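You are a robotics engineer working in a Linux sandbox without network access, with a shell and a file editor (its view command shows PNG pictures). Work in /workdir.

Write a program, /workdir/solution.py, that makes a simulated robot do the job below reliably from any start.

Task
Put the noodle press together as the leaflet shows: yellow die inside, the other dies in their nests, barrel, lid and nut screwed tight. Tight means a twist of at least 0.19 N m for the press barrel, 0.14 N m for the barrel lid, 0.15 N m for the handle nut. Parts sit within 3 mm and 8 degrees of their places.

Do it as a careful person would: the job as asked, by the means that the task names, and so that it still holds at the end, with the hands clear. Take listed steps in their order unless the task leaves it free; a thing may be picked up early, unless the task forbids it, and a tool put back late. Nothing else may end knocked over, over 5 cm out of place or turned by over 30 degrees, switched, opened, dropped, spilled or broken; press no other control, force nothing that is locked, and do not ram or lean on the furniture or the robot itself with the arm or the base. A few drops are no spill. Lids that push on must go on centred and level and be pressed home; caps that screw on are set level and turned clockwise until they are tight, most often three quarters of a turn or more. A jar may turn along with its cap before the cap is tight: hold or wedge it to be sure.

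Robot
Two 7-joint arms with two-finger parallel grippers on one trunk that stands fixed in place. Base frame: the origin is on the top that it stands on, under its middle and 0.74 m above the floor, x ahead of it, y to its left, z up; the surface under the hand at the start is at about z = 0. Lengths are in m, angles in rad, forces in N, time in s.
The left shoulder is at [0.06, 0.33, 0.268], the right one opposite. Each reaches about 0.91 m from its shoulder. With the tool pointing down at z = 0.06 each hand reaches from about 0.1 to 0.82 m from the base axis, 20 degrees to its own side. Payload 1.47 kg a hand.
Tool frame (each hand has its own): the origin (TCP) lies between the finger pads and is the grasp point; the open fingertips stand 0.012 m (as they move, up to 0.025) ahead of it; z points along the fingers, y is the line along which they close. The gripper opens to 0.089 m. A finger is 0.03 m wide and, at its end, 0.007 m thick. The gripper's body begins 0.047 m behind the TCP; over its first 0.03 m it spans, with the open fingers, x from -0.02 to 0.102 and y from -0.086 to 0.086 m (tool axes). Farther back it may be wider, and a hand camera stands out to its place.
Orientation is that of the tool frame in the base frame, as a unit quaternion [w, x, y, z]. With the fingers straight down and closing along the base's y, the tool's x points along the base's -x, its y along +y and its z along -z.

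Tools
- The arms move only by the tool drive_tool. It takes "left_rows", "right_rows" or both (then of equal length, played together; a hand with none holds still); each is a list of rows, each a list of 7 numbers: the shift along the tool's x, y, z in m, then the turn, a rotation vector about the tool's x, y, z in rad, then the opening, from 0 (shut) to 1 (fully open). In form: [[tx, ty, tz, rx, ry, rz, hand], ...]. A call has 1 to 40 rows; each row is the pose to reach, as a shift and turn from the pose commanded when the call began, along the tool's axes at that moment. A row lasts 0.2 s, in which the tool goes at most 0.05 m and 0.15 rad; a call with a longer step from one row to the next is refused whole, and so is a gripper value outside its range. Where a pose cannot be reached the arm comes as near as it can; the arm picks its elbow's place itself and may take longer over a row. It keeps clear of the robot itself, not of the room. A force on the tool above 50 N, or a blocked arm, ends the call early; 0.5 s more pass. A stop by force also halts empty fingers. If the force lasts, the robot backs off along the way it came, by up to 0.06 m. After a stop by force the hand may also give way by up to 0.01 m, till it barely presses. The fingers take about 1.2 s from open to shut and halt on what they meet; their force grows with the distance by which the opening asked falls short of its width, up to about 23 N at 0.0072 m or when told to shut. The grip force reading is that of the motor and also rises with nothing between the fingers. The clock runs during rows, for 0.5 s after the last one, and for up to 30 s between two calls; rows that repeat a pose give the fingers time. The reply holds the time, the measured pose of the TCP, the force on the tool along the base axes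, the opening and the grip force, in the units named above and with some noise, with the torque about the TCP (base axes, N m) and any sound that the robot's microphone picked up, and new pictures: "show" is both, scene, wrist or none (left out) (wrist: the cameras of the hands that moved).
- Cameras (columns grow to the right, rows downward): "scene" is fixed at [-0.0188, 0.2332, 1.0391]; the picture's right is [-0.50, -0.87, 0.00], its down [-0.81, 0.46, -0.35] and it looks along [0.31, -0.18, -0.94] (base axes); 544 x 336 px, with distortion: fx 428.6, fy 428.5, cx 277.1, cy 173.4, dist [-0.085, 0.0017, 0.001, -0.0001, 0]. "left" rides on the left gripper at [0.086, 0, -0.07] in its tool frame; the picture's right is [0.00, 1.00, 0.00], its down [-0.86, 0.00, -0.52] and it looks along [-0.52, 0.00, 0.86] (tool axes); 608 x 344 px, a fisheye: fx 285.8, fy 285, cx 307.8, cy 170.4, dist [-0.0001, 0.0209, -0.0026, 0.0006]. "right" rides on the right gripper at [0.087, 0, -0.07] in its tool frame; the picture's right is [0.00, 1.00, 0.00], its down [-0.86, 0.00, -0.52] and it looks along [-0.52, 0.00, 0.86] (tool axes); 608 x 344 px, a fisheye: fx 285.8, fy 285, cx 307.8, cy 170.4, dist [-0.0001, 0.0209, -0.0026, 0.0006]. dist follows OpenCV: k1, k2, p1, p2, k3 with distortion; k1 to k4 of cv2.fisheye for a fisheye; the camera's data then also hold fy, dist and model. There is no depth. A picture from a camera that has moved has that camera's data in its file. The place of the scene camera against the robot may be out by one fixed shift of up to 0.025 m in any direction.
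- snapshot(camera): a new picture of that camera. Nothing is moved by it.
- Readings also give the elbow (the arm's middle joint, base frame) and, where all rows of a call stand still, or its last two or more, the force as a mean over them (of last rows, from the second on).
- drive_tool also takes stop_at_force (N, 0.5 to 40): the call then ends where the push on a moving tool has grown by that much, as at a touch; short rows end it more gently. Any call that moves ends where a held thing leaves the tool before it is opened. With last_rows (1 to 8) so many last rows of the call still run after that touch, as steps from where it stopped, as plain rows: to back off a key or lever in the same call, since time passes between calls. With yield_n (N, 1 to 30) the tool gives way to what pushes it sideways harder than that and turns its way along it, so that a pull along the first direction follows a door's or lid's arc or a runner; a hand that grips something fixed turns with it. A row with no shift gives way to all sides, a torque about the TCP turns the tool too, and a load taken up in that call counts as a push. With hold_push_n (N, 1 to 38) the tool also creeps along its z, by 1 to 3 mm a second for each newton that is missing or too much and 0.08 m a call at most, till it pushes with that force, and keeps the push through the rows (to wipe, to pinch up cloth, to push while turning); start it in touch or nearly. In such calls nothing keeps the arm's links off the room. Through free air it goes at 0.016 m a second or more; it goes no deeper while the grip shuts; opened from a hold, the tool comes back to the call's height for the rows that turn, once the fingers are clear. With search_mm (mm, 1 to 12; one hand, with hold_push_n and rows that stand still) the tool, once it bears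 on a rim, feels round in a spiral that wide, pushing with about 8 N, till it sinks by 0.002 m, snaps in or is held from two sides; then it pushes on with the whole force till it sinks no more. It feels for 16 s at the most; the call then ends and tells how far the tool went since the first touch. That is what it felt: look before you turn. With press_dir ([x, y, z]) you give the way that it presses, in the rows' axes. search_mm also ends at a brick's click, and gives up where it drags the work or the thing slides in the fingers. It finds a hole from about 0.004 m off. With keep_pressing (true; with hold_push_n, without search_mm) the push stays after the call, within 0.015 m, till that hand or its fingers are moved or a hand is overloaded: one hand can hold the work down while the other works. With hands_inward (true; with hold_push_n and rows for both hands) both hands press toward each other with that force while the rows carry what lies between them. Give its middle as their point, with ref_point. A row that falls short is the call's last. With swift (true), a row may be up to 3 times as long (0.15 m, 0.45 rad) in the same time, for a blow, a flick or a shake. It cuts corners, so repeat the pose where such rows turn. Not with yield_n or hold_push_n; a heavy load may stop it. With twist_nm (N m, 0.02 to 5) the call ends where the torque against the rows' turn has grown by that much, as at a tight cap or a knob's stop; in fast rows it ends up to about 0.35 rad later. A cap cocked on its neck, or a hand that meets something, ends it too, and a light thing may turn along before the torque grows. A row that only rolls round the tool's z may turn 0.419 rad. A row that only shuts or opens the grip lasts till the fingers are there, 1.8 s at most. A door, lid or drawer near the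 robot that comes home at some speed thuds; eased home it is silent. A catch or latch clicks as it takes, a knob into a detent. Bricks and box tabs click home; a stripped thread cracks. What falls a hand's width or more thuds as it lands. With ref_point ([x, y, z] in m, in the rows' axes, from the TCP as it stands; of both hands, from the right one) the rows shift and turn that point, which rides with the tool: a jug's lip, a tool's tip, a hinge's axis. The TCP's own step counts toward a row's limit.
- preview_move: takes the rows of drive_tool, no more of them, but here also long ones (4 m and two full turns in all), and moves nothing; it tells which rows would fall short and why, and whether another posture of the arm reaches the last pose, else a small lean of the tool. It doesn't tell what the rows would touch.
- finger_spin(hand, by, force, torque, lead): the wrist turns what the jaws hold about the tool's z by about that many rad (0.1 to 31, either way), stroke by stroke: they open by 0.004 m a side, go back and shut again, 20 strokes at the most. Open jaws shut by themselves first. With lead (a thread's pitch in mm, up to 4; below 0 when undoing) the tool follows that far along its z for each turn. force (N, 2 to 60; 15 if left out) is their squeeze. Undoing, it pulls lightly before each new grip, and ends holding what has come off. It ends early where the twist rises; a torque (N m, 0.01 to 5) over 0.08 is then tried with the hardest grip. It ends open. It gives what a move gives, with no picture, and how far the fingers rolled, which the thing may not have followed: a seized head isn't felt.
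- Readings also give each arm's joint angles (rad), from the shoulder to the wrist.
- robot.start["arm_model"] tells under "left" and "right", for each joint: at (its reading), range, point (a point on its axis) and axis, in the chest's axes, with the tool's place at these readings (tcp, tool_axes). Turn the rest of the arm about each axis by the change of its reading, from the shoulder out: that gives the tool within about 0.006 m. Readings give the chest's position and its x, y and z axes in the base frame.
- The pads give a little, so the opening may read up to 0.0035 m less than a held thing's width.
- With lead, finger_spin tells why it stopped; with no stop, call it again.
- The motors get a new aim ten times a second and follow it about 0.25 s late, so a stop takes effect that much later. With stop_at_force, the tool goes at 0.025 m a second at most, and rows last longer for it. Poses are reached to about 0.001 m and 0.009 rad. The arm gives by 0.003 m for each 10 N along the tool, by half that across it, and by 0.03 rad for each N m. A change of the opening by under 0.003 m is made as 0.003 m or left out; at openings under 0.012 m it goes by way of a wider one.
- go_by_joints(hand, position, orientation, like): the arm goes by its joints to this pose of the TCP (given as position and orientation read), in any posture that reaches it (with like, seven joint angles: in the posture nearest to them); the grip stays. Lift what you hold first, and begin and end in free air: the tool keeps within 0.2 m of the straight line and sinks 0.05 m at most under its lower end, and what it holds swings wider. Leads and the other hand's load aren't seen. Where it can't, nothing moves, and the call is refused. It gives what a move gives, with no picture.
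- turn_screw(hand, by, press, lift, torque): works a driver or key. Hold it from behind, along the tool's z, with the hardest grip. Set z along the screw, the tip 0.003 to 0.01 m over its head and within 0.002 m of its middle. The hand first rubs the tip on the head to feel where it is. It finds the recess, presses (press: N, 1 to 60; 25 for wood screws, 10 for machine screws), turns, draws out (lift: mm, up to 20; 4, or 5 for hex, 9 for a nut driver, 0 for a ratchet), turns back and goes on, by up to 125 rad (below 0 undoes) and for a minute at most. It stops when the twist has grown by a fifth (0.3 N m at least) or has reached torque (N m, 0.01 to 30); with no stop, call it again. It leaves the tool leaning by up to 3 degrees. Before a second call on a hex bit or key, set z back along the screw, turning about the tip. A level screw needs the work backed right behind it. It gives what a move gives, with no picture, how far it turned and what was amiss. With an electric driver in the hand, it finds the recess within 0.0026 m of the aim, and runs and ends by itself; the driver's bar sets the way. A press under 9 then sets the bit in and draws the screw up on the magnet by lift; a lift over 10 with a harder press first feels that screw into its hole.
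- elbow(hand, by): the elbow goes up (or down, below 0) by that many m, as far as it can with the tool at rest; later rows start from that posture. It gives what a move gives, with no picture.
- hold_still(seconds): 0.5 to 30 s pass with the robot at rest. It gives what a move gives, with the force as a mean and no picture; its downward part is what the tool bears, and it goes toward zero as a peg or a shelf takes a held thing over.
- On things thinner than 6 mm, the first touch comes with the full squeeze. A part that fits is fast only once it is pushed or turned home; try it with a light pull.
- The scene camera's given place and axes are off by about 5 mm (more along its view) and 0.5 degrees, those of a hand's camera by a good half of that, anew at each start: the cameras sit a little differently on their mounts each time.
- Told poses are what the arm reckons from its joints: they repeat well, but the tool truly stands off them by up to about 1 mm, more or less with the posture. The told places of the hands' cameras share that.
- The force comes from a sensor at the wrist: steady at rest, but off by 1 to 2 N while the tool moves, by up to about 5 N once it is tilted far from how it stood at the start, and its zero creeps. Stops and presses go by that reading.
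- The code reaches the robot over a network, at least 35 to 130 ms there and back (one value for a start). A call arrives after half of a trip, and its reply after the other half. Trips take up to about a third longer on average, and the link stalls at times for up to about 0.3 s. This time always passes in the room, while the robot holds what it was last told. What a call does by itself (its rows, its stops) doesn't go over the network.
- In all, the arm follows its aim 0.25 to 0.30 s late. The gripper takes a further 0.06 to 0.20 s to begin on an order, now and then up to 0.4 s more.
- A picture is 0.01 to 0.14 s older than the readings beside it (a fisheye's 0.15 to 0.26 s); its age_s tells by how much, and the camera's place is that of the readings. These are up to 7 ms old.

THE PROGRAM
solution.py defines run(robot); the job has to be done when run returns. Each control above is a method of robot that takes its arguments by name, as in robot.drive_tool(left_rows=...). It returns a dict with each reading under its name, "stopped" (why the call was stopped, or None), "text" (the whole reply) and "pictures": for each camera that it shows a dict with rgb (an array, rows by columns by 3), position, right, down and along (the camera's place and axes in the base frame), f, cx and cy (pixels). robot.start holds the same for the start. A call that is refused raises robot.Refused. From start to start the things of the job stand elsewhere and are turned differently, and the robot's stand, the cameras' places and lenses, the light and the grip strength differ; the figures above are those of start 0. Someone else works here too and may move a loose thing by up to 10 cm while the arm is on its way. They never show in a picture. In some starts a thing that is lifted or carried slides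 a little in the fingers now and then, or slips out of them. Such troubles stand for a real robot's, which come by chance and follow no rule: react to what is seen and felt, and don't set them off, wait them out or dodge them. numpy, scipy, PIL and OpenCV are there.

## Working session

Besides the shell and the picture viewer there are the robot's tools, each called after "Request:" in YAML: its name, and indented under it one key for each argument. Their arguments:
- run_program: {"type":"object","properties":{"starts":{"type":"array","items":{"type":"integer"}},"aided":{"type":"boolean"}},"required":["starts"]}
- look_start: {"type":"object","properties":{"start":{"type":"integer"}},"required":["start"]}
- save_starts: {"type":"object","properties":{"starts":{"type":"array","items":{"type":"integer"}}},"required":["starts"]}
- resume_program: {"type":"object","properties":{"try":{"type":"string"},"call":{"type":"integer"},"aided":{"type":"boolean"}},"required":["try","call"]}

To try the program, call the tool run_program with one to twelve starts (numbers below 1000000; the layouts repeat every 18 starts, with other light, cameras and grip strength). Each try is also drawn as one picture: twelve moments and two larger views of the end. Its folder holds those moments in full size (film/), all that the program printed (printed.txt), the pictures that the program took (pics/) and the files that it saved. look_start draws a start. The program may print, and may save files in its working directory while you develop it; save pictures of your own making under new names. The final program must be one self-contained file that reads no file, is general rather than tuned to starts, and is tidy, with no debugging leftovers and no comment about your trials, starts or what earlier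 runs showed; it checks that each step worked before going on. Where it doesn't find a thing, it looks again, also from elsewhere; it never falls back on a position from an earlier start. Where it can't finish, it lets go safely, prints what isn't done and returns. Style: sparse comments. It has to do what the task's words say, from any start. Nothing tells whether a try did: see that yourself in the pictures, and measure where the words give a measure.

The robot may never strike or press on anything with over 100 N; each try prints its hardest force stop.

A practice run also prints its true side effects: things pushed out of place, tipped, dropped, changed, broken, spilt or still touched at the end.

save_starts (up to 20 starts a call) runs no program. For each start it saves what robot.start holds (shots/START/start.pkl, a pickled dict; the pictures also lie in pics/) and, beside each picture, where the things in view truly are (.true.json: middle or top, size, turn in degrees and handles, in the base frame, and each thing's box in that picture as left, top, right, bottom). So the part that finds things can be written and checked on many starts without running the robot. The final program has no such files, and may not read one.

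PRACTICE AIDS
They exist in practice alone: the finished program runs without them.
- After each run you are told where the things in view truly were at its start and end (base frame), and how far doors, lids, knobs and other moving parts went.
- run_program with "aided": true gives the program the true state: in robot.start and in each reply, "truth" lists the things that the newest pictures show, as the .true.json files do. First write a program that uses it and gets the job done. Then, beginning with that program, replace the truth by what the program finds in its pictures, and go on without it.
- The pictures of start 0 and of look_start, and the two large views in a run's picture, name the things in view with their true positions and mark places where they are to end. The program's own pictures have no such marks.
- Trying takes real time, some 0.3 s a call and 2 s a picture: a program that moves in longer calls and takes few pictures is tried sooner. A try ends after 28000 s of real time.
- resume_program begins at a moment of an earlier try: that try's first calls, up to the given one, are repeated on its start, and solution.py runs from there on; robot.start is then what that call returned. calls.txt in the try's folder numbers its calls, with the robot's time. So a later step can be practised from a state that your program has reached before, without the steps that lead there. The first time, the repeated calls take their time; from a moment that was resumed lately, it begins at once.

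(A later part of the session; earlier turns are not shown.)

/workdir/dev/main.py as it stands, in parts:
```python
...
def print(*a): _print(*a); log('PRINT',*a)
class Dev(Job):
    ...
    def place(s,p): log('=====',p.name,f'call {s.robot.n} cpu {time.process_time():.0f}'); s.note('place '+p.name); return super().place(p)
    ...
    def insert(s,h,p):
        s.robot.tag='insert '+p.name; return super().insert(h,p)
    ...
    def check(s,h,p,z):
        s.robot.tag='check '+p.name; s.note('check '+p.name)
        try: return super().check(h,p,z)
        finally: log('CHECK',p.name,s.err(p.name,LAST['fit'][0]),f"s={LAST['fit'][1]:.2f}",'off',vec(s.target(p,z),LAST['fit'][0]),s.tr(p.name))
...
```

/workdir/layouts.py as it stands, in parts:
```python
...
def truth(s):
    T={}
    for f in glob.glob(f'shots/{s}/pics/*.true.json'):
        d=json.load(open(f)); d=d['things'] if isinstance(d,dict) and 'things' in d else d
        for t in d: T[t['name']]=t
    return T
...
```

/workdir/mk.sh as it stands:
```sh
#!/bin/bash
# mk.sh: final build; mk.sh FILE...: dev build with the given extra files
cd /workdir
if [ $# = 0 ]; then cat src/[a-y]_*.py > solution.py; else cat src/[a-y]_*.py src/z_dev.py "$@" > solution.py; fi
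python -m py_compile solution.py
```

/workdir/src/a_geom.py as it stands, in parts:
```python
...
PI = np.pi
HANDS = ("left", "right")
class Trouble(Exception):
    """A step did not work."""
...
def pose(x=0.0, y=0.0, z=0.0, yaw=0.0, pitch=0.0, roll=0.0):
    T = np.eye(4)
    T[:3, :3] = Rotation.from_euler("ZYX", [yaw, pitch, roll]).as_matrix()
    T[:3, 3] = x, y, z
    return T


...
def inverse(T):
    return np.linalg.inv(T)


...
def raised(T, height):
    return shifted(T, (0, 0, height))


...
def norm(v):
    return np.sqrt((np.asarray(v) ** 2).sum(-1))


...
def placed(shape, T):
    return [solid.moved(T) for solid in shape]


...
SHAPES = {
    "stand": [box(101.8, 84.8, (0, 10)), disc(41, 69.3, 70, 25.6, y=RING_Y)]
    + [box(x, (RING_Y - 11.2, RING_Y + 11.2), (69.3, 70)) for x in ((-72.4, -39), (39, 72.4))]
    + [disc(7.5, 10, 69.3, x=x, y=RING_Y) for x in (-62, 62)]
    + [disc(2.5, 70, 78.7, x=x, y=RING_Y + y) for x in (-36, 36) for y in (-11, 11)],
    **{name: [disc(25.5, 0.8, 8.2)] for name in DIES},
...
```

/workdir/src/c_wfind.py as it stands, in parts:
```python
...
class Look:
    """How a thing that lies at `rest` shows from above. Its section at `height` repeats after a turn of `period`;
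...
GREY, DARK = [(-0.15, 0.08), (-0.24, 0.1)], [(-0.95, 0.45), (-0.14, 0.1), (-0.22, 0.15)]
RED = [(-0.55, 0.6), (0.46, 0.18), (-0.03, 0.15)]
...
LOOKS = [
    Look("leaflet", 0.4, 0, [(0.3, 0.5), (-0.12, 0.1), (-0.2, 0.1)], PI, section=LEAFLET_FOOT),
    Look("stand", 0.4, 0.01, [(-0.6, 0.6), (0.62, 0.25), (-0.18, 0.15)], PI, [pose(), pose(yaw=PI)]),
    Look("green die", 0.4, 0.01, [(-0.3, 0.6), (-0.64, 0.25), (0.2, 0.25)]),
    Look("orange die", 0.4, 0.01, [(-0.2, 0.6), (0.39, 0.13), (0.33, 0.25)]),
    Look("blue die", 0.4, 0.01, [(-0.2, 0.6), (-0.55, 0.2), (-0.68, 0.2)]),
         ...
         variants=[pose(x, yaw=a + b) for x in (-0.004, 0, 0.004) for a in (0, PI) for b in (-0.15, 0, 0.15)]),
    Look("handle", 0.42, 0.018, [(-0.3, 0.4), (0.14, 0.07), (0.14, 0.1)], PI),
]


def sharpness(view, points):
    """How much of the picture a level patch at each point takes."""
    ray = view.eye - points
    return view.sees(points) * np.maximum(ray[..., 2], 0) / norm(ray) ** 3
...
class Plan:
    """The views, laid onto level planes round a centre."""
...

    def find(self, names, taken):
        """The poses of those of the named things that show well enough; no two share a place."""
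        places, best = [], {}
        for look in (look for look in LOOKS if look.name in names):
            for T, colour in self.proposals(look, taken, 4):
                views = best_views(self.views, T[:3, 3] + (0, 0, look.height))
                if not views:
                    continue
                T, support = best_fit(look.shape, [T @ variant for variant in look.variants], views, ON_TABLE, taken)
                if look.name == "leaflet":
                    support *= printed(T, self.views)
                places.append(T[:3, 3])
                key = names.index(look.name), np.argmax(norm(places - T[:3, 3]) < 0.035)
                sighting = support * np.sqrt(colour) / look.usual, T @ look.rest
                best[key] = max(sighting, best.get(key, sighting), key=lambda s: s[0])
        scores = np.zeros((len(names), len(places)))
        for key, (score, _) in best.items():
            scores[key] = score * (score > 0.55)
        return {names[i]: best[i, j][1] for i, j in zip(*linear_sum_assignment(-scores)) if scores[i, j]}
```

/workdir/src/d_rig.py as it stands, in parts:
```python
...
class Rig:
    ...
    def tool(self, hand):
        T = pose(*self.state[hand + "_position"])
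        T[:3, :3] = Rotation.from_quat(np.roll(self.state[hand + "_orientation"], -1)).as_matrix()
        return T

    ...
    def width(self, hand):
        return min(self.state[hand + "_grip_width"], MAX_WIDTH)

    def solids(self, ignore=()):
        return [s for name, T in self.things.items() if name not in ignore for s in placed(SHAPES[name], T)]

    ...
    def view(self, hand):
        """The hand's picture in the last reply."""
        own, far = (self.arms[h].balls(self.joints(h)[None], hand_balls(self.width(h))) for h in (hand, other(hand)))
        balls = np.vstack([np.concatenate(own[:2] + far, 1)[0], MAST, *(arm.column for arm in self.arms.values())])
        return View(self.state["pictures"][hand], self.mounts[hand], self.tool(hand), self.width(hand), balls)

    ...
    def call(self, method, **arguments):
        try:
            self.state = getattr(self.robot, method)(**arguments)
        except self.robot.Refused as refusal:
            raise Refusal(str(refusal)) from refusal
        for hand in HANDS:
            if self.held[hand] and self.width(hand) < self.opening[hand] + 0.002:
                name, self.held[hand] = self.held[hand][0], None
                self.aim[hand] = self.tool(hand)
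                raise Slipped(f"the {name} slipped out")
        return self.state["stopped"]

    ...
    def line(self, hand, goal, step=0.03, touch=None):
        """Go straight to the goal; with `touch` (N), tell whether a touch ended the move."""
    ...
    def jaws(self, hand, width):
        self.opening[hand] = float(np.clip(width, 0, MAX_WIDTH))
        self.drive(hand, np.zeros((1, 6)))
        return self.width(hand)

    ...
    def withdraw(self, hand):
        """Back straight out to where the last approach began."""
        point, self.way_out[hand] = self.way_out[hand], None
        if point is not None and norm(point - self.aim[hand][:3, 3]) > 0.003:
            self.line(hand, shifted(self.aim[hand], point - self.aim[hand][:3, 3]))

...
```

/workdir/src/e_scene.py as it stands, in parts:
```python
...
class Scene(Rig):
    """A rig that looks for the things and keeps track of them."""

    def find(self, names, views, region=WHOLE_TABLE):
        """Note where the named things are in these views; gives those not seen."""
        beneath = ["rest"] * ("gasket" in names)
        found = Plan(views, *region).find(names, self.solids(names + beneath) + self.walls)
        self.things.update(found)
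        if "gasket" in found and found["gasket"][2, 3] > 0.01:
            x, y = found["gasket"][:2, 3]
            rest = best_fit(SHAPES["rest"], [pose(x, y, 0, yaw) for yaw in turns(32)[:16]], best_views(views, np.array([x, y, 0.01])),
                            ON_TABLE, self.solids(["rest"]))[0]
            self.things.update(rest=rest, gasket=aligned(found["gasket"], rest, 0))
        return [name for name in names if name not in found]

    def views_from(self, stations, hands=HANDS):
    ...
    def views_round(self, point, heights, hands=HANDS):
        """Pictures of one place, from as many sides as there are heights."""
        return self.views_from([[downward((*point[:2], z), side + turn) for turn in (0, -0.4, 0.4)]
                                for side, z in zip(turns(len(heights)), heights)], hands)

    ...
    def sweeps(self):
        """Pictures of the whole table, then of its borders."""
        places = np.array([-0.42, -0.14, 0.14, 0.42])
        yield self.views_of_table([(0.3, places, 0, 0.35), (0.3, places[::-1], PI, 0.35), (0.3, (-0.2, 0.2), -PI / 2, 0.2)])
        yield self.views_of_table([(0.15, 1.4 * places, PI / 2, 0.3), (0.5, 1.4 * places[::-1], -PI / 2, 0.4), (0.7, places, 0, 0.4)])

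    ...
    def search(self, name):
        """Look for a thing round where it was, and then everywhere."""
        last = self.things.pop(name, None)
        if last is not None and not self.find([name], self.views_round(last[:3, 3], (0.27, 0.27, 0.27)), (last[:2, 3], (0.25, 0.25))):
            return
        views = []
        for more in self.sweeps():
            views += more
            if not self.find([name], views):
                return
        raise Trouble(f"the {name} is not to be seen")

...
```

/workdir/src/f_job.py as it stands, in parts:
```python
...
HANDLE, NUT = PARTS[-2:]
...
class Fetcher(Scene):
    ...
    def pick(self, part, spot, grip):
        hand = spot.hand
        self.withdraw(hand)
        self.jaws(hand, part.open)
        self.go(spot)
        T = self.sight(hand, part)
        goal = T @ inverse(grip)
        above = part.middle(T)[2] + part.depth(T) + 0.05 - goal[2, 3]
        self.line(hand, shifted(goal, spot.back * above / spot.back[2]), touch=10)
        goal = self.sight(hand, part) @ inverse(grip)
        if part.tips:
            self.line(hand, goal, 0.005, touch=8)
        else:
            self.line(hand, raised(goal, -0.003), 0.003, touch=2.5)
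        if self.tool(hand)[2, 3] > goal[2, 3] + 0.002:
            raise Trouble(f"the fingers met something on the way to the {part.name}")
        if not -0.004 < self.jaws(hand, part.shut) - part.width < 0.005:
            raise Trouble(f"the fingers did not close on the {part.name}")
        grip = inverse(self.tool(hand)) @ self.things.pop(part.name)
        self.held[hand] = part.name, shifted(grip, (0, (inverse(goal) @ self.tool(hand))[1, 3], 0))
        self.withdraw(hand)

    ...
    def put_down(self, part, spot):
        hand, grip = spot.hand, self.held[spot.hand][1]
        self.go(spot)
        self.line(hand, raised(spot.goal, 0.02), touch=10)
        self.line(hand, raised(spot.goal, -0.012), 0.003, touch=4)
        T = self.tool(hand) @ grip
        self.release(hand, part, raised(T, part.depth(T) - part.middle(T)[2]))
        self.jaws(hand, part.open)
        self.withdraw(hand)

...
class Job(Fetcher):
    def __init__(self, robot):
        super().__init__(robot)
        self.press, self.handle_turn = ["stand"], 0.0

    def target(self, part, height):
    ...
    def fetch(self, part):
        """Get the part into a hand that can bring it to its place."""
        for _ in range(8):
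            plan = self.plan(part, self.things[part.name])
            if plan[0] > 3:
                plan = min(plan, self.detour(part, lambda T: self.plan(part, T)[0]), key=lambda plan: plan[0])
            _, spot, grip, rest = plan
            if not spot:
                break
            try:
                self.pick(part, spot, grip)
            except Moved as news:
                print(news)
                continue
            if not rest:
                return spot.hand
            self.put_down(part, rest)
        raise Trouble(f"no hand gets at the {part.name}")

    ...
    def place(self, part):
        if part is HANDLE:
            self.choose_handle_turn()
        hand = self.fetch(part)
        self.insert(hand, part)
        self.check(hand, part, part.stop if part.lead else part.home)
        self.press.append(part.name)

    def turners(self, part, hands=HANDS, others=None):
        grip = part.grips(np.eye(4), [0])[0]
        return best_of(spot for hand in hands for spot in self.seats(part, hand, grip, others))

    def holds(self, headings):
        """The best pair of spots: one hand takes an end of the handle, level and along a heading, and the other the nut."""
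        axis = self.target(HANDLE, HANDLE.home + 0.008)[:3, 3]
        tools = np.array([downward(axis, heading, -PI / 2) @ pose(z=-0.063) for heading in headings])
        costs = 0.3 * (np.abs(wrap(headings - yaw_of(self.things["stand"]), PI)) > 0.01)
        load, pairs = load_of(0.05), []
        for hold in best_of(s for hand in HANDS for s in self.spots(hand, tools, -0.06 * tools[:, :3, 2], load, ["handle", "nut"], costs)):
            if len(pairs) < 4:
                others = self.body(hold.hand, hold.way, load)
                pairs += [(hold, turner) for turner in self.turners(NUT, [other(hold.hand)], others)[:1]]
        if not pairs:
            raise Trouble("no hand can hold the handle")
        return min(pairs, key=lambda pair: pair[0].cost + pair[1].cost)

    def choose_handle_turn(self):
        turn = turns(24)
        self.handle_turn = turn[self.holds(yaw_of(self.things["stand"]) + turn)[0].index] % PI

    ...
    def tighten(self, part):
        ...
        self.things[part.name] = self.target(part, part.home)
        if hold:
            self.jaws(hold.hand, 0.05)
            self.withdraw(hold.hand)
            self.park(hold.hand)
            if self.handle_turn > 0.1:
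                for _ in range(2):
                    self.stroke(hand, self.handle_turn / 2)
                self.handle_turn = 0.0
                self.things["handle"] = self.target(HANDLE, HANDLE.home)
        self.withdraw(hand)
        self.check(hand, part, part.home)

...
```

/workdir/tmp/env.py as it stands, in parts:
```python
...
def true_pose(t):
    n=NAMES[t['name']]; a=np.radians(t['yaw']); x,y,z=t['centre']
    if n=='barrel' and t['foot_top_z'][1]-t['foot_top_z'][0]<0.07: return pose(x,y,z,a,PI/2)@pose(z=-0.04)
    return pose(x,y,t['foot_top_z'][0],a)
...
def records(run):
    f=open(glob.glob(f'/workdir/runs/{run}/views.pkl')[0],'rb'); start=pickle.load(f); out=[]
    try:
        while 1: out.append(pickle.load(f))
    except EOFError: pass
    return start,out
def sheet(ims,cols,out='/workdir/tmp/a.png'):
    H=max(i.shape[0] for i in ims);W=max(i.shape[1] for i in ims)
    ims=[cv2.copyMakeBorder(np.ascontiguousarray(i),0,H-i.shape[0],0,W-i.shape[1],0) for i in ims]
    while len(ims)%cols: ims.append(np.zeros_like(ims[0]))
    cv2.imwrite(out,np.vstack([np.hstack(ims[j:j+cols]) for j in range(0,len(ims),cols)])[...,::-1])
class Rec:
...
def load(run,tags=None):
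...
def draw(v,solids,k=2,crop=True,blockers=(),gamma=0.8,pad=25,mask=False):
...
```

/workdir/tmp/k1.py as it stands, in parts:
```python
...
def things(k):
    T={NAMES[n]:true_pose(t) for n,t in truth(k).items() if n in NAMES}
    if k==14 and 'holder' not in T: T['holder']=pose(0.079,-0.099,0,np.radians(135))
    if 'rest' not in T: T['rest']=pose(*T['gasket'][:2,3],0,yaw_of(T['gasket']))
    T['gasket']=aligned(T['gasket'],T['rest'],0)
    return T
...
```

```bash
cd /workdir && python - <<'EOF'
import re
p='src/c_wfind.py'; s=open(p).read()
s=s.replace('''    Look("handle", 0.42, 0.018, [(-0.3, 0.4), (0.14, 0.07), (0.14, 0.1)], PI),
]
''','''    Look("handle", 0.42, 0.018, [(-0.3, 0.4), (0.14, 0.07), (0.14, 0.1)], PI),
]
HANDLED_LOOKS = [
    Look("gasket", 0.3, 0.004, RED),
    Look("barrel", 0.3, 0.08, [(0.1, 0.7), *GREY], variants=[pose(), pose(z=0.08, roll=PI)]),
]
''')
s=s.replace('''    def find(self, names, taken):
        """The poses of those of the named things that show well enough; no two share a place."""
        places, best = [], {}
        for look in (look for look in LOOKS if look.name in names):''','''    def find(self, names, looks, taken):
        """The poses of those of the named things that show well enough; no two share a place."""
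        places, best = [], {}
        for look in (look for look in looks if look.name in names):''')
open(p,'w').write(s)

p='src/e_scene.py'; s=open(p).read()
s=s.replace('''        found = Plan(views, *region).find(names, self.solids(names + beneath) + self.walls)
''','''        looks = LOOKS + [look for look in HANDLED_LOOKS if look.name in self.handled]
        found = Plan(views, *region).find(names, looks, self.solids(names + beneath) + self.walls)
''')
s=s.replace('''    """A rig that looks for the things and keeps track of them."""

''','''    """A rig that looks for the things and keeps track of them."""

    def __init__(self, robot):
        super().__init__(robot)
        self.press, self.handled, self.spread = ["stand"], set(), None

''')
s=s.replace('''        last = self.things.pop(name, None)
        if last is not None and not self.find([name], self.views_round(last[:3, 3], (0.27, 0.27, 0.27)), (last[:2, 3], (0.25, 0.25))):
            return
        views = []
        for more in self.sweeps():
            views += more
            if not self.find([name], views):
                return
''','''        loose = [n for n in self.things if n not in (name, "leaflet", "rest", *self.press)]
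        if name in self.things:
            last = self.things[name][:3, 3]
            near = [n for n in loose if norm(self.things[n][:2, 3] - last[:2]) < 0.2]
            if name not in self.find([name] + near, self.views_round(last, (0.27, 0.27, 0.27)), (last[:2], (0.3, 0.3))):
                return
        views = []
        for more in self.sweeps():
            views += more
            if name not in self.find([name] + loose, views):
                return
''')
open(p,'w').write(s)

p='src/d_rig.py'; s=open(p).read()
s=s.replace('''                name, self.held[hand] = self.held[hand][0], None
                self.aim[hand] = self.tool(hand)
''','''                name, self.held[hand] = self.held[hand][0], None
                self.aim[hand] = self.tool(hand)
                self.things[name] = pose(*self.aim[hand][:2, 3])
''')
open(p,'w').write(s)

p='src/f_job.py'; s=open(p).read()
s=s.replace('''        self.press, self.handle_turn = ["stand"], 0.0
''','''        self.handle_turn = 0.0
''')
s=s.replace('''        grip = inverse(self.tool(hand)) @ self.things.pop(part.name)
''','''        self.handled.add(part.name)
        grip = inverse(self.tool(hand)) @ self.things.pop(part.name)
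''')
s=s.replace('''        self.line(hand, raised(spot.goal, 0.02), touch=10)
        self.line(hand, raised(spot.goal, -0.012), 0.003, touch=4)
''','''        if self.line(hand, raised(spot.goal, 0.02), touch=10):
            raise Trouble(f"the {part.name} met something over the table")
        self.line(hand, raised(spot.goal, -0.012), 0.003, touch=4)
''')
s=s.replace('''        for _ in range(8):
            plan = self.plan(part, self.things[part.name])
''','''        for _ in range(8):
            if part.name not in self.things:
                self.search(part.name)
            plan = self.plan(part, self.things[part.name])
''')
s=s.replace('''        if part is HANDLE:
            self.choose_handle_turn()
        hand = self.fetch(part)
        self.insert(hand, part)
        self.check(hand, part, part.stop if part.lead else part.home)
        self.press.append(part.name)
''','''        if part is HANDLE:
            self.choose_handle_turn()
        for attempt in range(6):
            self.whim = 0.5 * attempt
            try:
                if attempt:
                    self.recover(part)
                hand = self.holder() or self.fetch(part)
                self.insert(hand, part)
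                self.check(hand, part, part.stop if part.lead else part.home)
                self.press.append(part.name)
                return
            except Trouble as trouble:
                print(trouble)
        raise Trouble(f"the {part.name} is not in its place")

    def holder(self):
        return next((hand for hand in HANDS if self.held[hand]), None)

    def recover(self, part):
        for hand in HANDS:
            if self.way_out[hand] is not None and not self.held[hand]:
                self.jaws(hand, part.open)
            self.withdraw(hand)
        if not self.holder():
            self.search(part.name)
''')
open(p,'w').write(s)
EOF
grep -n "Plan(" tmp/*.py | head; ./mk.sh dev/main.py
```

```text
tmp/t10.py:5:    V=calibrated(run); vs=[v for v in V if v.tag=='survey']; th=vs[-1].truth; P=Plan(vs,(-0.2,-0.85),(0.85,0.85)); taken=[]
tmp/t12.py:4:    V=calibrated(run); vs=[v for v in V if v.tag=='survey']; th=vs[-1].truth; P=Plan(vs,(-0.2,-0.85),(0.85,0.85)); taken=[s for n in('leaflet','stand') for s in placed(SHAPES[n],th[n])]
tmp/t21.py:4:P=Plan(S,G['gasket'][:2,3],(0.13,0.13))
tmp/t22.py:15:    P=Plan(V,*WHOLE_TABLE); out=[]
```

Request:
run_program:
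  starts: [13,1,11]
  aided: true

```text
start 13: the program ran to its end; ended at 795 s after 247 calls; force stops 0; side effects: die yellow is still touched; press holder is still touched; picture: runs/026_start13/film.png
truly, at the start (base frame, m): press stand middle [0.41, 0.03, 0.04], turned -71.0 degrees; thin noodle die middle [0.243, 0.147, 0.005], turned 163.0 degrees; flat noodle die middle [0.322, 0.266, 0.005], turned 147.0 degrees; thick noodle die middle [0.236, 0.349, 0.005], turned 43.0 degrees; wide noodle die middle [0.426, 0.21, 0.005], turned 107.0 degrees; die holder middle [0.257, 0.552, 0.015], turned 130.0 degrees; barrel gasket middle [0.448, 0.438, 0.017], turned -113.0 degrees; press plunger middle [0.559, -0.301, 0.066], turned 123.0 degrees; buffer ring middle [0.245, -0.046, 0.006], turned 55.0 degrees; press handle middle [0.437, -0.397, 0.008], turned -97.0 degrees; press barrel middle [0.464, -0.149, 0.028], turned 14.0 degrees; barrel lid middle [0.221, -0.142, 0.009], turned -41.0 degrees; handle nut middle [0.244, -0.234, 0.009], turned -81.0 degrees; leaflet middle [0.658, 0.039, 0.133], turned -91.0 degrees; wooden rest middle [0.448, 0.438, 0.007], turned -113.0 degrees
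truly, at the end (base frame, m): press stand middle [0.41, 0.03, 0.04], turned -71.0 degrees; thin noodle die middle [0.444, 0.04, 0.095], turned -35.0 degrees; flat noodle die middle [0.343, 0.074, 0.015], turned -171.0 degrees; thick noodle die middle [0.363, 0.014, 0.015], turned 175.0 degrees; wide noodle die middle [0.385, -0.047, 0.015], turned -122.0 degrees; die holder middle [0.444, 0.041, 0.079], turned 109.0 degrees; barrel gasket middle [0.448, 0.438, 0.017], turned -113.0 degrees; press plunger middle [0.559, -0.301, 0.066], turned 123.0 degrees; buffer ring middle [0.245, -0.046, 0.006], turned 55.0 degrees; press handle middle [0.437, -0.397, 0.008], turned -97.0 degrees; press barrel middle [0.464, -0.149, 0.028], turned 14.0 degrees; barrel lid middle [0.221, -0.142, 0.009], turned -41.0 degrees; handle nut middle [0.244, -0.234, 0.009], turned -81.0 degrees; leaflet middle [0.658, 0.039, 0.133], turned -91.0 degrees; wooden rest middle [0.448, 0.438, 0.007], turned -113.0 degrees
the left arm left its way (None)
the yellow die does not go in
the yellow die does not go in
the right hand fell short (None)
the yellow die does not go in
the yellow die does not go in
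not done: the yellow die is not in its place

start 1: the program ran to its end; ended at 178 s after 100 calls; force stops 0; side effects: none; picture: runs/026_start1/film.png
truly, at the start (base frame, m): press stand middle [0.375, -0.225, 0.04], turned 82.0 degrees; thin noodle die middle [0.142, -0.035, 0.005], turned -112.0 degrees; flat noodle die middle [0.521, 0.118, 0.005], turned 45.0 degrees; thick noodle die middle [0.476, 0.028, 0.005], turned -89.0 degrees; wide noodle die middle [0.242, 0.018, 0.005], turned -143.0 degrees; die holder middle [0.354, 0.033, 0.015], turned -142.0 degrees; barrel gasket middle [0.332, 0.181, 0.017], turned -85.0 degrees; press plunger middle [0.551, -0.579, 0.066], turned -91.0 degrees; buffer ring middle [0.085, -0.582, 0.006], turned 120.0 degrees; press handle middle [0.332, -0.57, 0.008], turned -45.0 degrees; press barrel middle [0.319, -0.423, 0.028], turned -157.0 degrees; barrel lid middle [0.369, -0.722, 0.009], turned -109.0 degrees; handle nut middle [0.467, -0.429, 0.009], turned -30.0 degrees; leaflet middle [0.636, -0.266, 0.133], turned -91.0 degrees; wooden rest middle [0.332, 0.181, 0.007], turned -85.0 degrees
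truly, at the end (base frame, m): press stand middle [0.375, -0.225, 0.04], turned 82.0 degrees; thin noodle die middle [0.142, -0.035, 0.005], turned -112.0 degrees; flat noodle die middle [0.521, 0.118, 0.005], turned 45.0 degrees; thick noodle die middle [0.476, 0.028, 0.005], turned -89.0 degrees; wide noodle die middle [0.242, 0.018, 0.005], turned -143.0 degrees; die holder middle [0.354, 0.033, 0.015], turned -142.0 degrees; barrel gasket middle [0.332, 0.181, 0.017], turned -85.0 degrees; press plunger middle [0.551, -0.579, 0.066], turned -91.0 degrees; buffer ring middle [0.085, -0.582, 0.006], turned 120.0 degrees; press handle middle [0.332, -0.57, 0.008], turned -45.0 degrees; press barrel middle [0.319, -0.423, 0.028], turned -157.0 degrees; barrel lid middle [0.369, -0.722, 0.009], turned -109.0 degrees; handle nut middle [0.467, -0.429, 0.009], turned -30.0 degrees
not done: the stand is not to be seen

start 11: the program ran to its end; ended at 647 s after 222 calls; force stops 0; side effects: press holder is still touched; picture: runs/026_start11/film.png
truly, at the start (base frame, m): press stand middle [0.401, -0.102, 0.04], turned 4.0 degrees; thin noodle die middle [0.205, -0.043, 0.005], turned 44.0 degrees; flat noodle die middle [0.495, 0.198, 0.005], turned -103.0 degrees; thick noodle die middle [0.526, 0.045, 0.005], turned -101.0 degrees; wide noodle die middle [0.425, 0.106, 0.005], turned -32.0 degrees; die holder middle [0.131, 0.199, 0.015], turned -79.0 degrees; barrel gasket middle [0.259, 0.156, 0.017], turned -106.0 degrees; press plunger middle [0.267, -0.588, 0.066], turned -155.0 degrees; buffer ring middle [0.465, -0.364, 0.006], turned 104.0 degrees; press handle middle [0.269, -0.263, 0.008], turned 16.0 degrees;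 press barrel middle [0.358, -0.418, 0.028], turned -165.0 degrees; barrel lid middle [0.475, -0.621, 0.009], turned 105.0 degrees; handle nut middle [0.291, -0.494, 0.009], turned -80.0 degrees; leaflet middle [0.648, -0.219, 0.133], turned -94.0 degrees; wooden rest middle [0.259, 0.156, 0.007], turned -106.0 degrees
truly, at the end (base frame, m): press stand middle [0.401, -0.102, 0.04], turned 4.0 degrees; thin noodle die middle [0.205, -0.043, 0.005], turned 44.0 degrees; flat noodle die middle [0.341, -0.155, 0.015], turned -55.0 degrees; thick noodle die middle [0.404, -0.151, 0.015], turned 39.0 degrees; wide noodle die middle [0.469, -0.147, 0.015], turned -73.0 degrees; die holder middle [0.398, -0.065, 0.17], turned 174.0 degrees; barrel gasket middle [0.259, 0.156, 0.017], turned -106.0 degrees; press plunger middle [0.267, -0.588, 0.066], turned -155.0 degrees; buffer ring middle [0.465, -0.364, 0.006], turned 104.0 degrees; press handle middle [0.269, -0.263, 0.008], turned 16.0 degrees; press barrel middle [0.358, -0.418, 0.028], turned -165.0 degrees; barrel lid middle [0.475, -0.621, 0.009], turned 105.0 degrees; handle nut middle [0.291, -0.494, 0.009], turned -80.0 degrees; leaflet middle [0.648, -0.219, 0.133], turned -94.0 degrees; wooden rest middle [0.259, 0.156, 0.007], turned -106.0 degrees
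the holder is gone
the holder does not go in
the holder does not go in
the right hand fell short (None)
the holder does not go in
the right hand fell short (None)
not done: the holder is not in its place
```

```bash
cd /workdir; grep -v "^#" runs/026_start13/log.txt | grep -v FOUND | cut -c1-230 | head -90
```

```text
===== green die call 65 cpu 26
PICK green die right 0.3 lean 0
SIGHT green die err=[1.0, -0.4] z=0.0/0 tilt=0.0/0 yaw=0/147 s=0.66
SIGHT green die err=[0.7, 0.1] z=-0.0/0 tilt=0.0/0 yaw=0/147 s=0.66
GRIP green die err=[0.0, -1.1] z=52.7/52 tilt=0.4/0 yaw=41/-171 s=0.79 change [0.5, 0.2, -1.0, -0.0, -0.4, -0.0]
PRESS err=[0.6, -1.5] z=-0.0/0 tilt=0.0/0 yaw=-71/-71 s=0.62 change [0.6, -0.9] axis [0.3442 0.0752]
PRESS err=[0.4, -1.1] z=-0.0/0 tilt=0.0/0 yaw=-71/-71 s=0.71 change [-0.3, 0.2] axis [0.3439 0.0754]
CHECK green die err=[0.4, -0.1] z=10.5/10 tilt=0.4/0 yaw=-71/-171 s=0.82 off [-0.5, -1.5, 0.5, -0.1, -0.4, -0.0] true=[0.343, 0.074, 0.015] z=[0.01, 0.019] yaw=-171.0 tilt=0
===== orange die call 91 cpu 27
PICK orange die right 1.9 lean 0
SIGHT orange die err=[0.7, -0.4] z=0.0/0 tilt=0.0/0 yaw=0/43 s=0.70
SIGHT orange die err=[3.8, 0.1] z=-0.0/0 tilt=0.0/0 yaw=0/43 s=0.35
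GRIP orange die err=[-2.5, 0.8] z=52.0/52 tilt=0.1/0 yaw=131/175 s=0.09 change [-0.1, -0.0, -0.1, -0.0, -0.0, -0.0]
PRESS err=[2.2, -1.3] z=-0.0/0 tilt=0.0/0 yaw=-71/-71 s=0.53 change [1.8, -0.3] axis [0.3668 0.0131]
PRESS err=[1.2, -1.6] z=-0.0/0 tilt=0.0/0 yaw=-71/-71 s=0.64 change [-0.8, -0.6] axis [0.3659 0.0126]
CHECK orange die err=[1.4, -0.3] z=10.0/10 tilt=1.0/0 yaw=-71/175 s=0.80 off [-1.5, 1.1, -0.0, -0.6, -0.9, -0.0] true=[0.363, 0.014, 0.015] z=[0.01, 0.019] yaw=175.0 tilt=0
===== blue die call 117 cpu 28
PICK blue die right 0.3 lean 0
SIGHT blue die err=[0.2, 0.4] z=-0.0/0 tilt=0.0/0 yaw=-0/107 s=0.74
SIGHT blue die err=[-0.6, 0.5] z=0.0/0 tilt=0.0/0 yaw=-0/107 s=0.69
GRIP blue die err=[0.8, -0.9] z=52.9/52 tilt=0.2/0 yaw=132/-121 s=0.79 change [0.6, 0.2, -1.2, 0.0, -0.4, -0.0]
PRESS err=[1.7, -1.3] z=0.0/0 tilt=0.0/0 yaw=-71/-71 s=0.57 change [0.1, 0.4] axis [ 0.3877 -0.0489]
PRESS err=[1.3, -0.9] z=0.0/0 tilt=0.0/0 yaw=-71/-71 s=0.72 change [-0.5, 0.4] axis [ 0.3872 -0.0484]
CHECK blue die err=[0.4, -0.2] z=10.2/10 tilt=1.3/0 yaw=-71/-122 s=0.82 off [-1.8, 1.1, 0.2, -1.3, -0.1, 0.0] true=[0.385, -0.047, 0.015] z=[0.01, 0.019] yaw=-122.0 tilt=0
===== holder call 138 cpu 30
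PICK holder left 0.6 lean 0
SIGHT holder err=[-0.5, 1.2] z=0.0/0 tilt=0.0/0 yaw=130/130 s=0.55
SIGHT holder err=[-0.3, 1.4] z=0.0/0 tilt=0.0/0 yaw=132/130 s=0.49
GRIP holder err=[0.4, 1.0] z=108.7/109 tilt=0.2/0 yaw=109/107 s=0.49 change [0.4, 0.2, 0.1, -0.0, 0.1, 0.0]
PRESS err=[0.0, 0.4] z=0.0/0 tilt=0.0/0 yaw=-71/-71 s=0.60 change [-1.4, 1.6] axis [0.4449 0.0427]
PRESS err=[0.1, 0.4] z=0.0/0 tilt=0.0/0 yaw=-71/-71 s=0.64 change [0.1, -0.0] axis [0.445  0.0426]
CHECK holder err=[-0.2, 0.2] z=64.0/64 tilt=0.3/0 yaw=-72/108 s=0.52 off [-0.2, -0.4, 0.0, 0.0, -0.3, -0.8] true=[0.445, 0.042, 0.079] z=[0.064, 0.094] yaw=108.0 tilt=0
===== yellow die call 162 cpu 32
PICK yellow die right 0.3 lean 0
PRINT the left arm left its way (None)
PICK yellow die right 0.3 lean 0
SIGHT yellow die err=[1.3, -0.3] z=0.0/0 tilt=0.0/0 yaw=-0/163 s=0.75
SIGHT yellow die err=[-1.5, 1.5] z=-0.0/0 tilt=0.0/0 yaw=-0/163 s=0.35
GRIP yellow die err=[3.9, -0.5] z=133.3/130 tilt=0.8/0 yaw=-138/25 s=0.25 change [0.7, 0.0, -3.0, -0.0, -0.9, -0.0]
PRESS err=[0.4, -0.5] z=0.0/0 tilt=0.0/0 yaw=-71/-71 s=0.55 change [0.4, -1.2] axis [0.4455 0.0415]
PRINT the yellow die does not go in
GRIP yellow die err=[2.1, -2.0] z=131.1/125 tilt=0.4/4 yaw=177/-21 s=0.53 change [-0.8, -0.0, -1.0, -0.0, -0.2, -0.0]
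PRESS err=[0.9, -0.6] z=0.0/0 tilt=0.0/0 yaw=-71/-71 s=0.56 change [0.5, -0.2] axis [0.4459 0.0412]
PRINT the yellow die does not go in
PRINT the right hand fell short (None)
GRIP yellow die err=[-1.6, 0.6] z=130.7/124 tilt=0.2/4 yaw=19/-179 s=0.61 change [-0.8, -0.0, -0.8, 0.0, -0.2, 0.0]
PRESS err=[0.2, -0.7] z=0.0/0 tilt=0.0/0 yaw=-72/-71 s=0.51 change [-0.6, -0.3] axis [0.4453 0.0409]
PRINT the yellow die does not go in
GRIP yellow die err=[1.7, -3.2] z=129.9/122 tilt=0.6/5 yaw=153/-44 s=0.55 change [0.9, -0.0, 0.0, -0.0, -0.5, -0.0]
PRESS err=[0.8, 0.2] z=0.0/0 tilt=0.0/0 yaw=-72/-71 s=0.54 change [0.6, 0.9] axis [0.446  0.0418]
PRINT the yellow die does not go in
PRINT not done: the yellow die is not in its place
Traceback (most recent call last):
  File "solution.py", line 1517, in run
    try: Dev(spy).work()
         ~~~~~~~~~~~~~^^
  File "solution.py", line 1429, in work
    self.place(part)
    ~~~~~~~~~~^^^^^^
  File "solution.py", line 1497, in place
    def place(s,p): log('=====',p.name,f'call {s.robot.n} cpu {time.process_time():.0f}'); s.note('place '+p.name); return super().place(p)
                                                                                                                           ~~~~~~~~~~~~~^^^
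  File "solution.py", line 1346, in place
    raise Trouble(f"the {part.name} is not in its place")
<run_path>.Trouble: the yellow die is not in its place
```

```bash
cd /workdir && grep -v "^#" runs/026_start11/log.txt | grep -v FOUND | cut -c1-230 | head -60; grep -v "^#" runs/026_start1/log.txt | head
```

```text
===== green die call 63 cpu 26
PICK green die left 0.3 lean 0
SIGHT green die err=[0.9, 0.6] z=-0.0/0 tilt=0.0/0 yaw=0/-103 s=0.73
SIGHT green die err=[1.0, 1.1] z=0.0/0 tilt=0.0/0 yaw=0/-103 s=0.79
GRIP green die err=[-0.2, 1.4] z=52.8/52 tilt=0.4/0 yaw=49/-54 s=0.71 change [1.6, 0.1, -1.0, 0.0, -0.6, 0.0]
PRESS err=[-0.1, 1.2] z=-0.0/0 tilt=0.0/0 yaw=4/4 s=0.59 change [-0.2, 0.6] axis [ 0.339  -0.1533]
PRESS err=[0.1, 0.8] z=-0.0/0 tilt=0.0/0 yaw=4/4 s=0.63 change [0.1, -0.3] axis [ 0.3391 -0.1536]
CHECK green die err=[-0.5, 0.4] z=10.0/10 tilt=0.9/0 yaw=4/-55 s=0.84 off [1.3, -1.0, 0.0, 0.8, 0.4, 0.0] true=[0.341, -0.155, 0.015] z=[0.01, 0.019] yaw=-55.0 tilt=0
===== orange die call 82 cpu 27
PICK orange die left 0.3 lean 0
SIGHT orange die err=[0.3, 1.4] z=-0.0/0 tilt=0.0/0 yaw=0/-101 s=0.83
SIGHT orange die err=[1.1, -2.4] z=-0.0/0 tilt=0.0/0 yaw=0/-101 s=0.33
GRIP orange die err=[1.4, 0.7] z=54.2/52 tilt=0.2/0 yaw=139/38 s=0.29 change [-1.6, 0.0, -2.0, 0.0, -0.1, 0.0]
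PRESS err=[1.1, -1.3] z=-0.0/0 tilt=0.0/0 yaw=4/4 s=0.50 change [1.2, -2.1] axis [ 0.4056 -0.1511]
PRESS err=[0.8, -0.5] z=-0.0/0 tilt=0.0/0 yaw=4/4 s=0.60 change [-0.5, 0.8] axis [ 0.4051 -0.1503]
CHECK orange die err=[0.1, -0.2] z=10.7/10 tilt=0.3/0 yaw=4/39 s=0.77 off [-1.1, -0.9, 0.7, -0.3, 0.2, 0.0] true=[0.404, -0.151, 0.015] z=[0.01, 0.019] yaw=39.0 tilt=0
===== blue die call 101 cpu 28
PICK blue die right 0.3 lean 0
SIGHT blue die err=[-0.6, 0.3] z=0.0/0 tilt=0.0/0 yaw=0/-32 s=0.74
SIGHT blue die err=[-0.3, -0.3] z=0.0/0 tilt=0.0/0 yaw=0/-32 s=0.64
GRIP blue die err=[-1.4, 0.5] z=53.5/52 tilt=0.1/0 yaw=-41/-73 s=0.63 change [-0.6, -0.1, -1.5, 0.0, 0.2, 0.0]
PRESS err=[-1.8, 1.7] z=-0.0/0 tilt=0.0/0 yaw=4/4 s=0.47 change [-2.5, 2.3] axis [ 0.468  -0.1435]
PRESS err=[-1.9, 1.5] z=-0.0/0 tilt=0.0/0 yaw=4/4 s=0.55 change [-0.4, -0.6] axis [ 0.4676 -0.1441]
CHECK blue die err=[-1.2, 1.0] z=9.7/10 tilt=0.5/0 yaw=4/-73 s=0.80 off [0.3, -1.9, -0.3, 0.3, -0.4, 0.0] true=[0.469, -0.147, 0.015] z=[0.01, 0.019] yaw=-73.0 tilt=0
===== holder call 127 cpu 29
PICK holder right 0.6 lean 22
SIGHT holder err=[-0.4, 0.9] z=-0.0/0 tilt=0.0/0 yaw=101/-79 s=0.52
SIGHT holder err=[-0.4, 0.6] z=0.0/0 tilt=0.0/0 yaw=92/-79 s=0.40
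PUT holder 0.1 [0.433  0.147  0.0474]
PICK holder right 0.1 lean 0
SIGHT holder err=[-0.7, 2.1] z=0.0/0 tilt=0.0/0 yaw=-82/98 s=0.52
SIGHT holder err=[-0.7, 2.1] z=0.0/0 tilt=0.0/0 yaw=-82/98 s=0.05
PRINT the holder is gone
PICK holder right 0.1 lean 0
SIGHT holder err=[-0.3, 1.7] z=0.0/0 tilt=0.0/0 yaw=99/98 s=0.54
SIGHT holder err=[0.0, 0.9] z=0.0/0 tilt=0.0/0 yaw=104/98 s=0.49
GRIP holder err=[-0.1, 1.3] z=110.2/109 tilt=0.1/0 yaw=-176/177 s=0.38 change [1.1, 0.4, -1.4, 0.2, 0.0, -0.0]
PRESS err=[0.4, 0.9] z=-0.0/0 tilt=0.0/0 yaw=4/4 s=0.57 change [2.1, -0.7] axis [ 0.3987 -0.0642]
PRINT the holder does not go in
GRIP holder err=[0.6, -0.3] z=109.4/102 tilt=0.1/9 yaw=4/-7 s=0.22 change [-0.1, -0.0, -0.3, 0.0, 0.1, 0.0]
PRESS err=[-0.0, 1.0] z=0.0/0 tilt=0.0/0 yaw=4/4 s=0.52 change [-0.5, 0.1] axis [ 0.3982 -0.0641]
PRINT the holder does not go in
PRINT the right hand fell short (None)
GRIP holder err=[0.4, 0.3] z=111.0/110 tilt=0.3/1 yaw=-176/173 s=0.39 change [-0.7, 0.2, -2.3, -0.0, 0.1, 0.0]
PRESS err=[0.2, 0.9] z=0.0/0 tilt=0.0/0 yaw=4/4 s=0.57 change [0.4, -0.1] axis [ 0.3985 -0.0642]
PRINT the holder does not go in
PRINT the right hand fell short (None)
PRINT not done: the holder is not in its place
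Traceback (most recent call last):
  File "solution.py", line 1517, in run
    try: Dev(spy).work()
         ~~~~~~~~~~~~~^^
  File "solution.py", line 1429, in work
    self.place(part)
    ~~~~~~~~~~^^^^^^
  File "solution.py", line 1497, in place
    def place(s,p): log('=====',p.name,f'call {s.robot.n} cpu {time.process_time():.0f}'); s.note('place '+p.name); return super().place(p)
                                                                                                                           ~~~~~~~~~~~~~^^^
  File "solution.py", line 1346, in place
    raise Trouble(f"the {part.name} is not in its place")
PRINT not done: the stand is not to be seen
Traceback (most recent call last):
  File "solution.py", line 1517, in run
    try: Dev(spy).work()
         ~~~~~~~~~~~~~^^
  File "solution.py", line 1427, in work
    self.survey([part.name for part in PARTS])
    ~~~~~~~~~~~^^^^^^^^^^^^^^^^^^^^^^^^^^^^^^^
  File "solution.py", line 1495, in survey
    s.robot.tag='survey'; super().survey(names); s.note('surveyed')
```

```bash
cd /workdir && cat >> tmp/env.py <<'EOF'

def metas(run):
    f=open(glob.glob(f'/workdir/runs/{run}/meta.pkl')[0],'rb'); out=[]
    try:
        while 1: out.append(pickle.load(f))
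    except EOFError: pass
    return out
def loadm(run):
    """scene, views (with calibrated mounts), metas"""
    M=metas(run); st,R=records(run); r=Scene(Rec(st))
    if M:
        for h in HANDS: r.mounts[h][:]=M[0]['mounts'][h]
    V=[]
    for x in R:
        r.state=x['state']
        for h,p in x['state']['pictures'].items():
            if h not in HANDS: continue
            v=r.view(h)
            v.hand,v.tag,v.rgb,v.tool,v.truth,v.n,v.width=h,x['tag'],p['rgb'],r.tool(h),{n:true_pose(t) for n,t in x['truth'].items()},x['n'],r.width(h); v.raw=x['truth']; V.append(v)
    return r,V,M
EOF
cat > tmp/v1.py <<'EOF'
exec(open('/workdir/tmp/env.py').read())
ims=[]
for run,names in (('026_start13',('green die','orange die','yellow die')),('026_start11',('orange die','holder'))):
    r,V,M=loadm(run)
    for name in names:
        ms=[m for m in M if m['meta']=='sight '+name]
        m=ms[1 if name!='holder' else 3]
        v=[v for v in V if v.n==m['n']+1][0]
        ims.append(draw(v,[placed(SHAPES[name],v.truth[name])],k=1,crop=False,mask=True))
    if run=='026_start11':
        m=[m for m in M if m['meta']=='grip orange die'][0]; v=[v for v in V if v.n==m['n']][0]
        ims.append(draw(v,[placed(SHAPES['orange die'],v.truth['orange die'])],k=1,crop=False,mask=True))
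sheet(ims,2)
EOF
python tmp/v1.py
```

```text
(no output)
```

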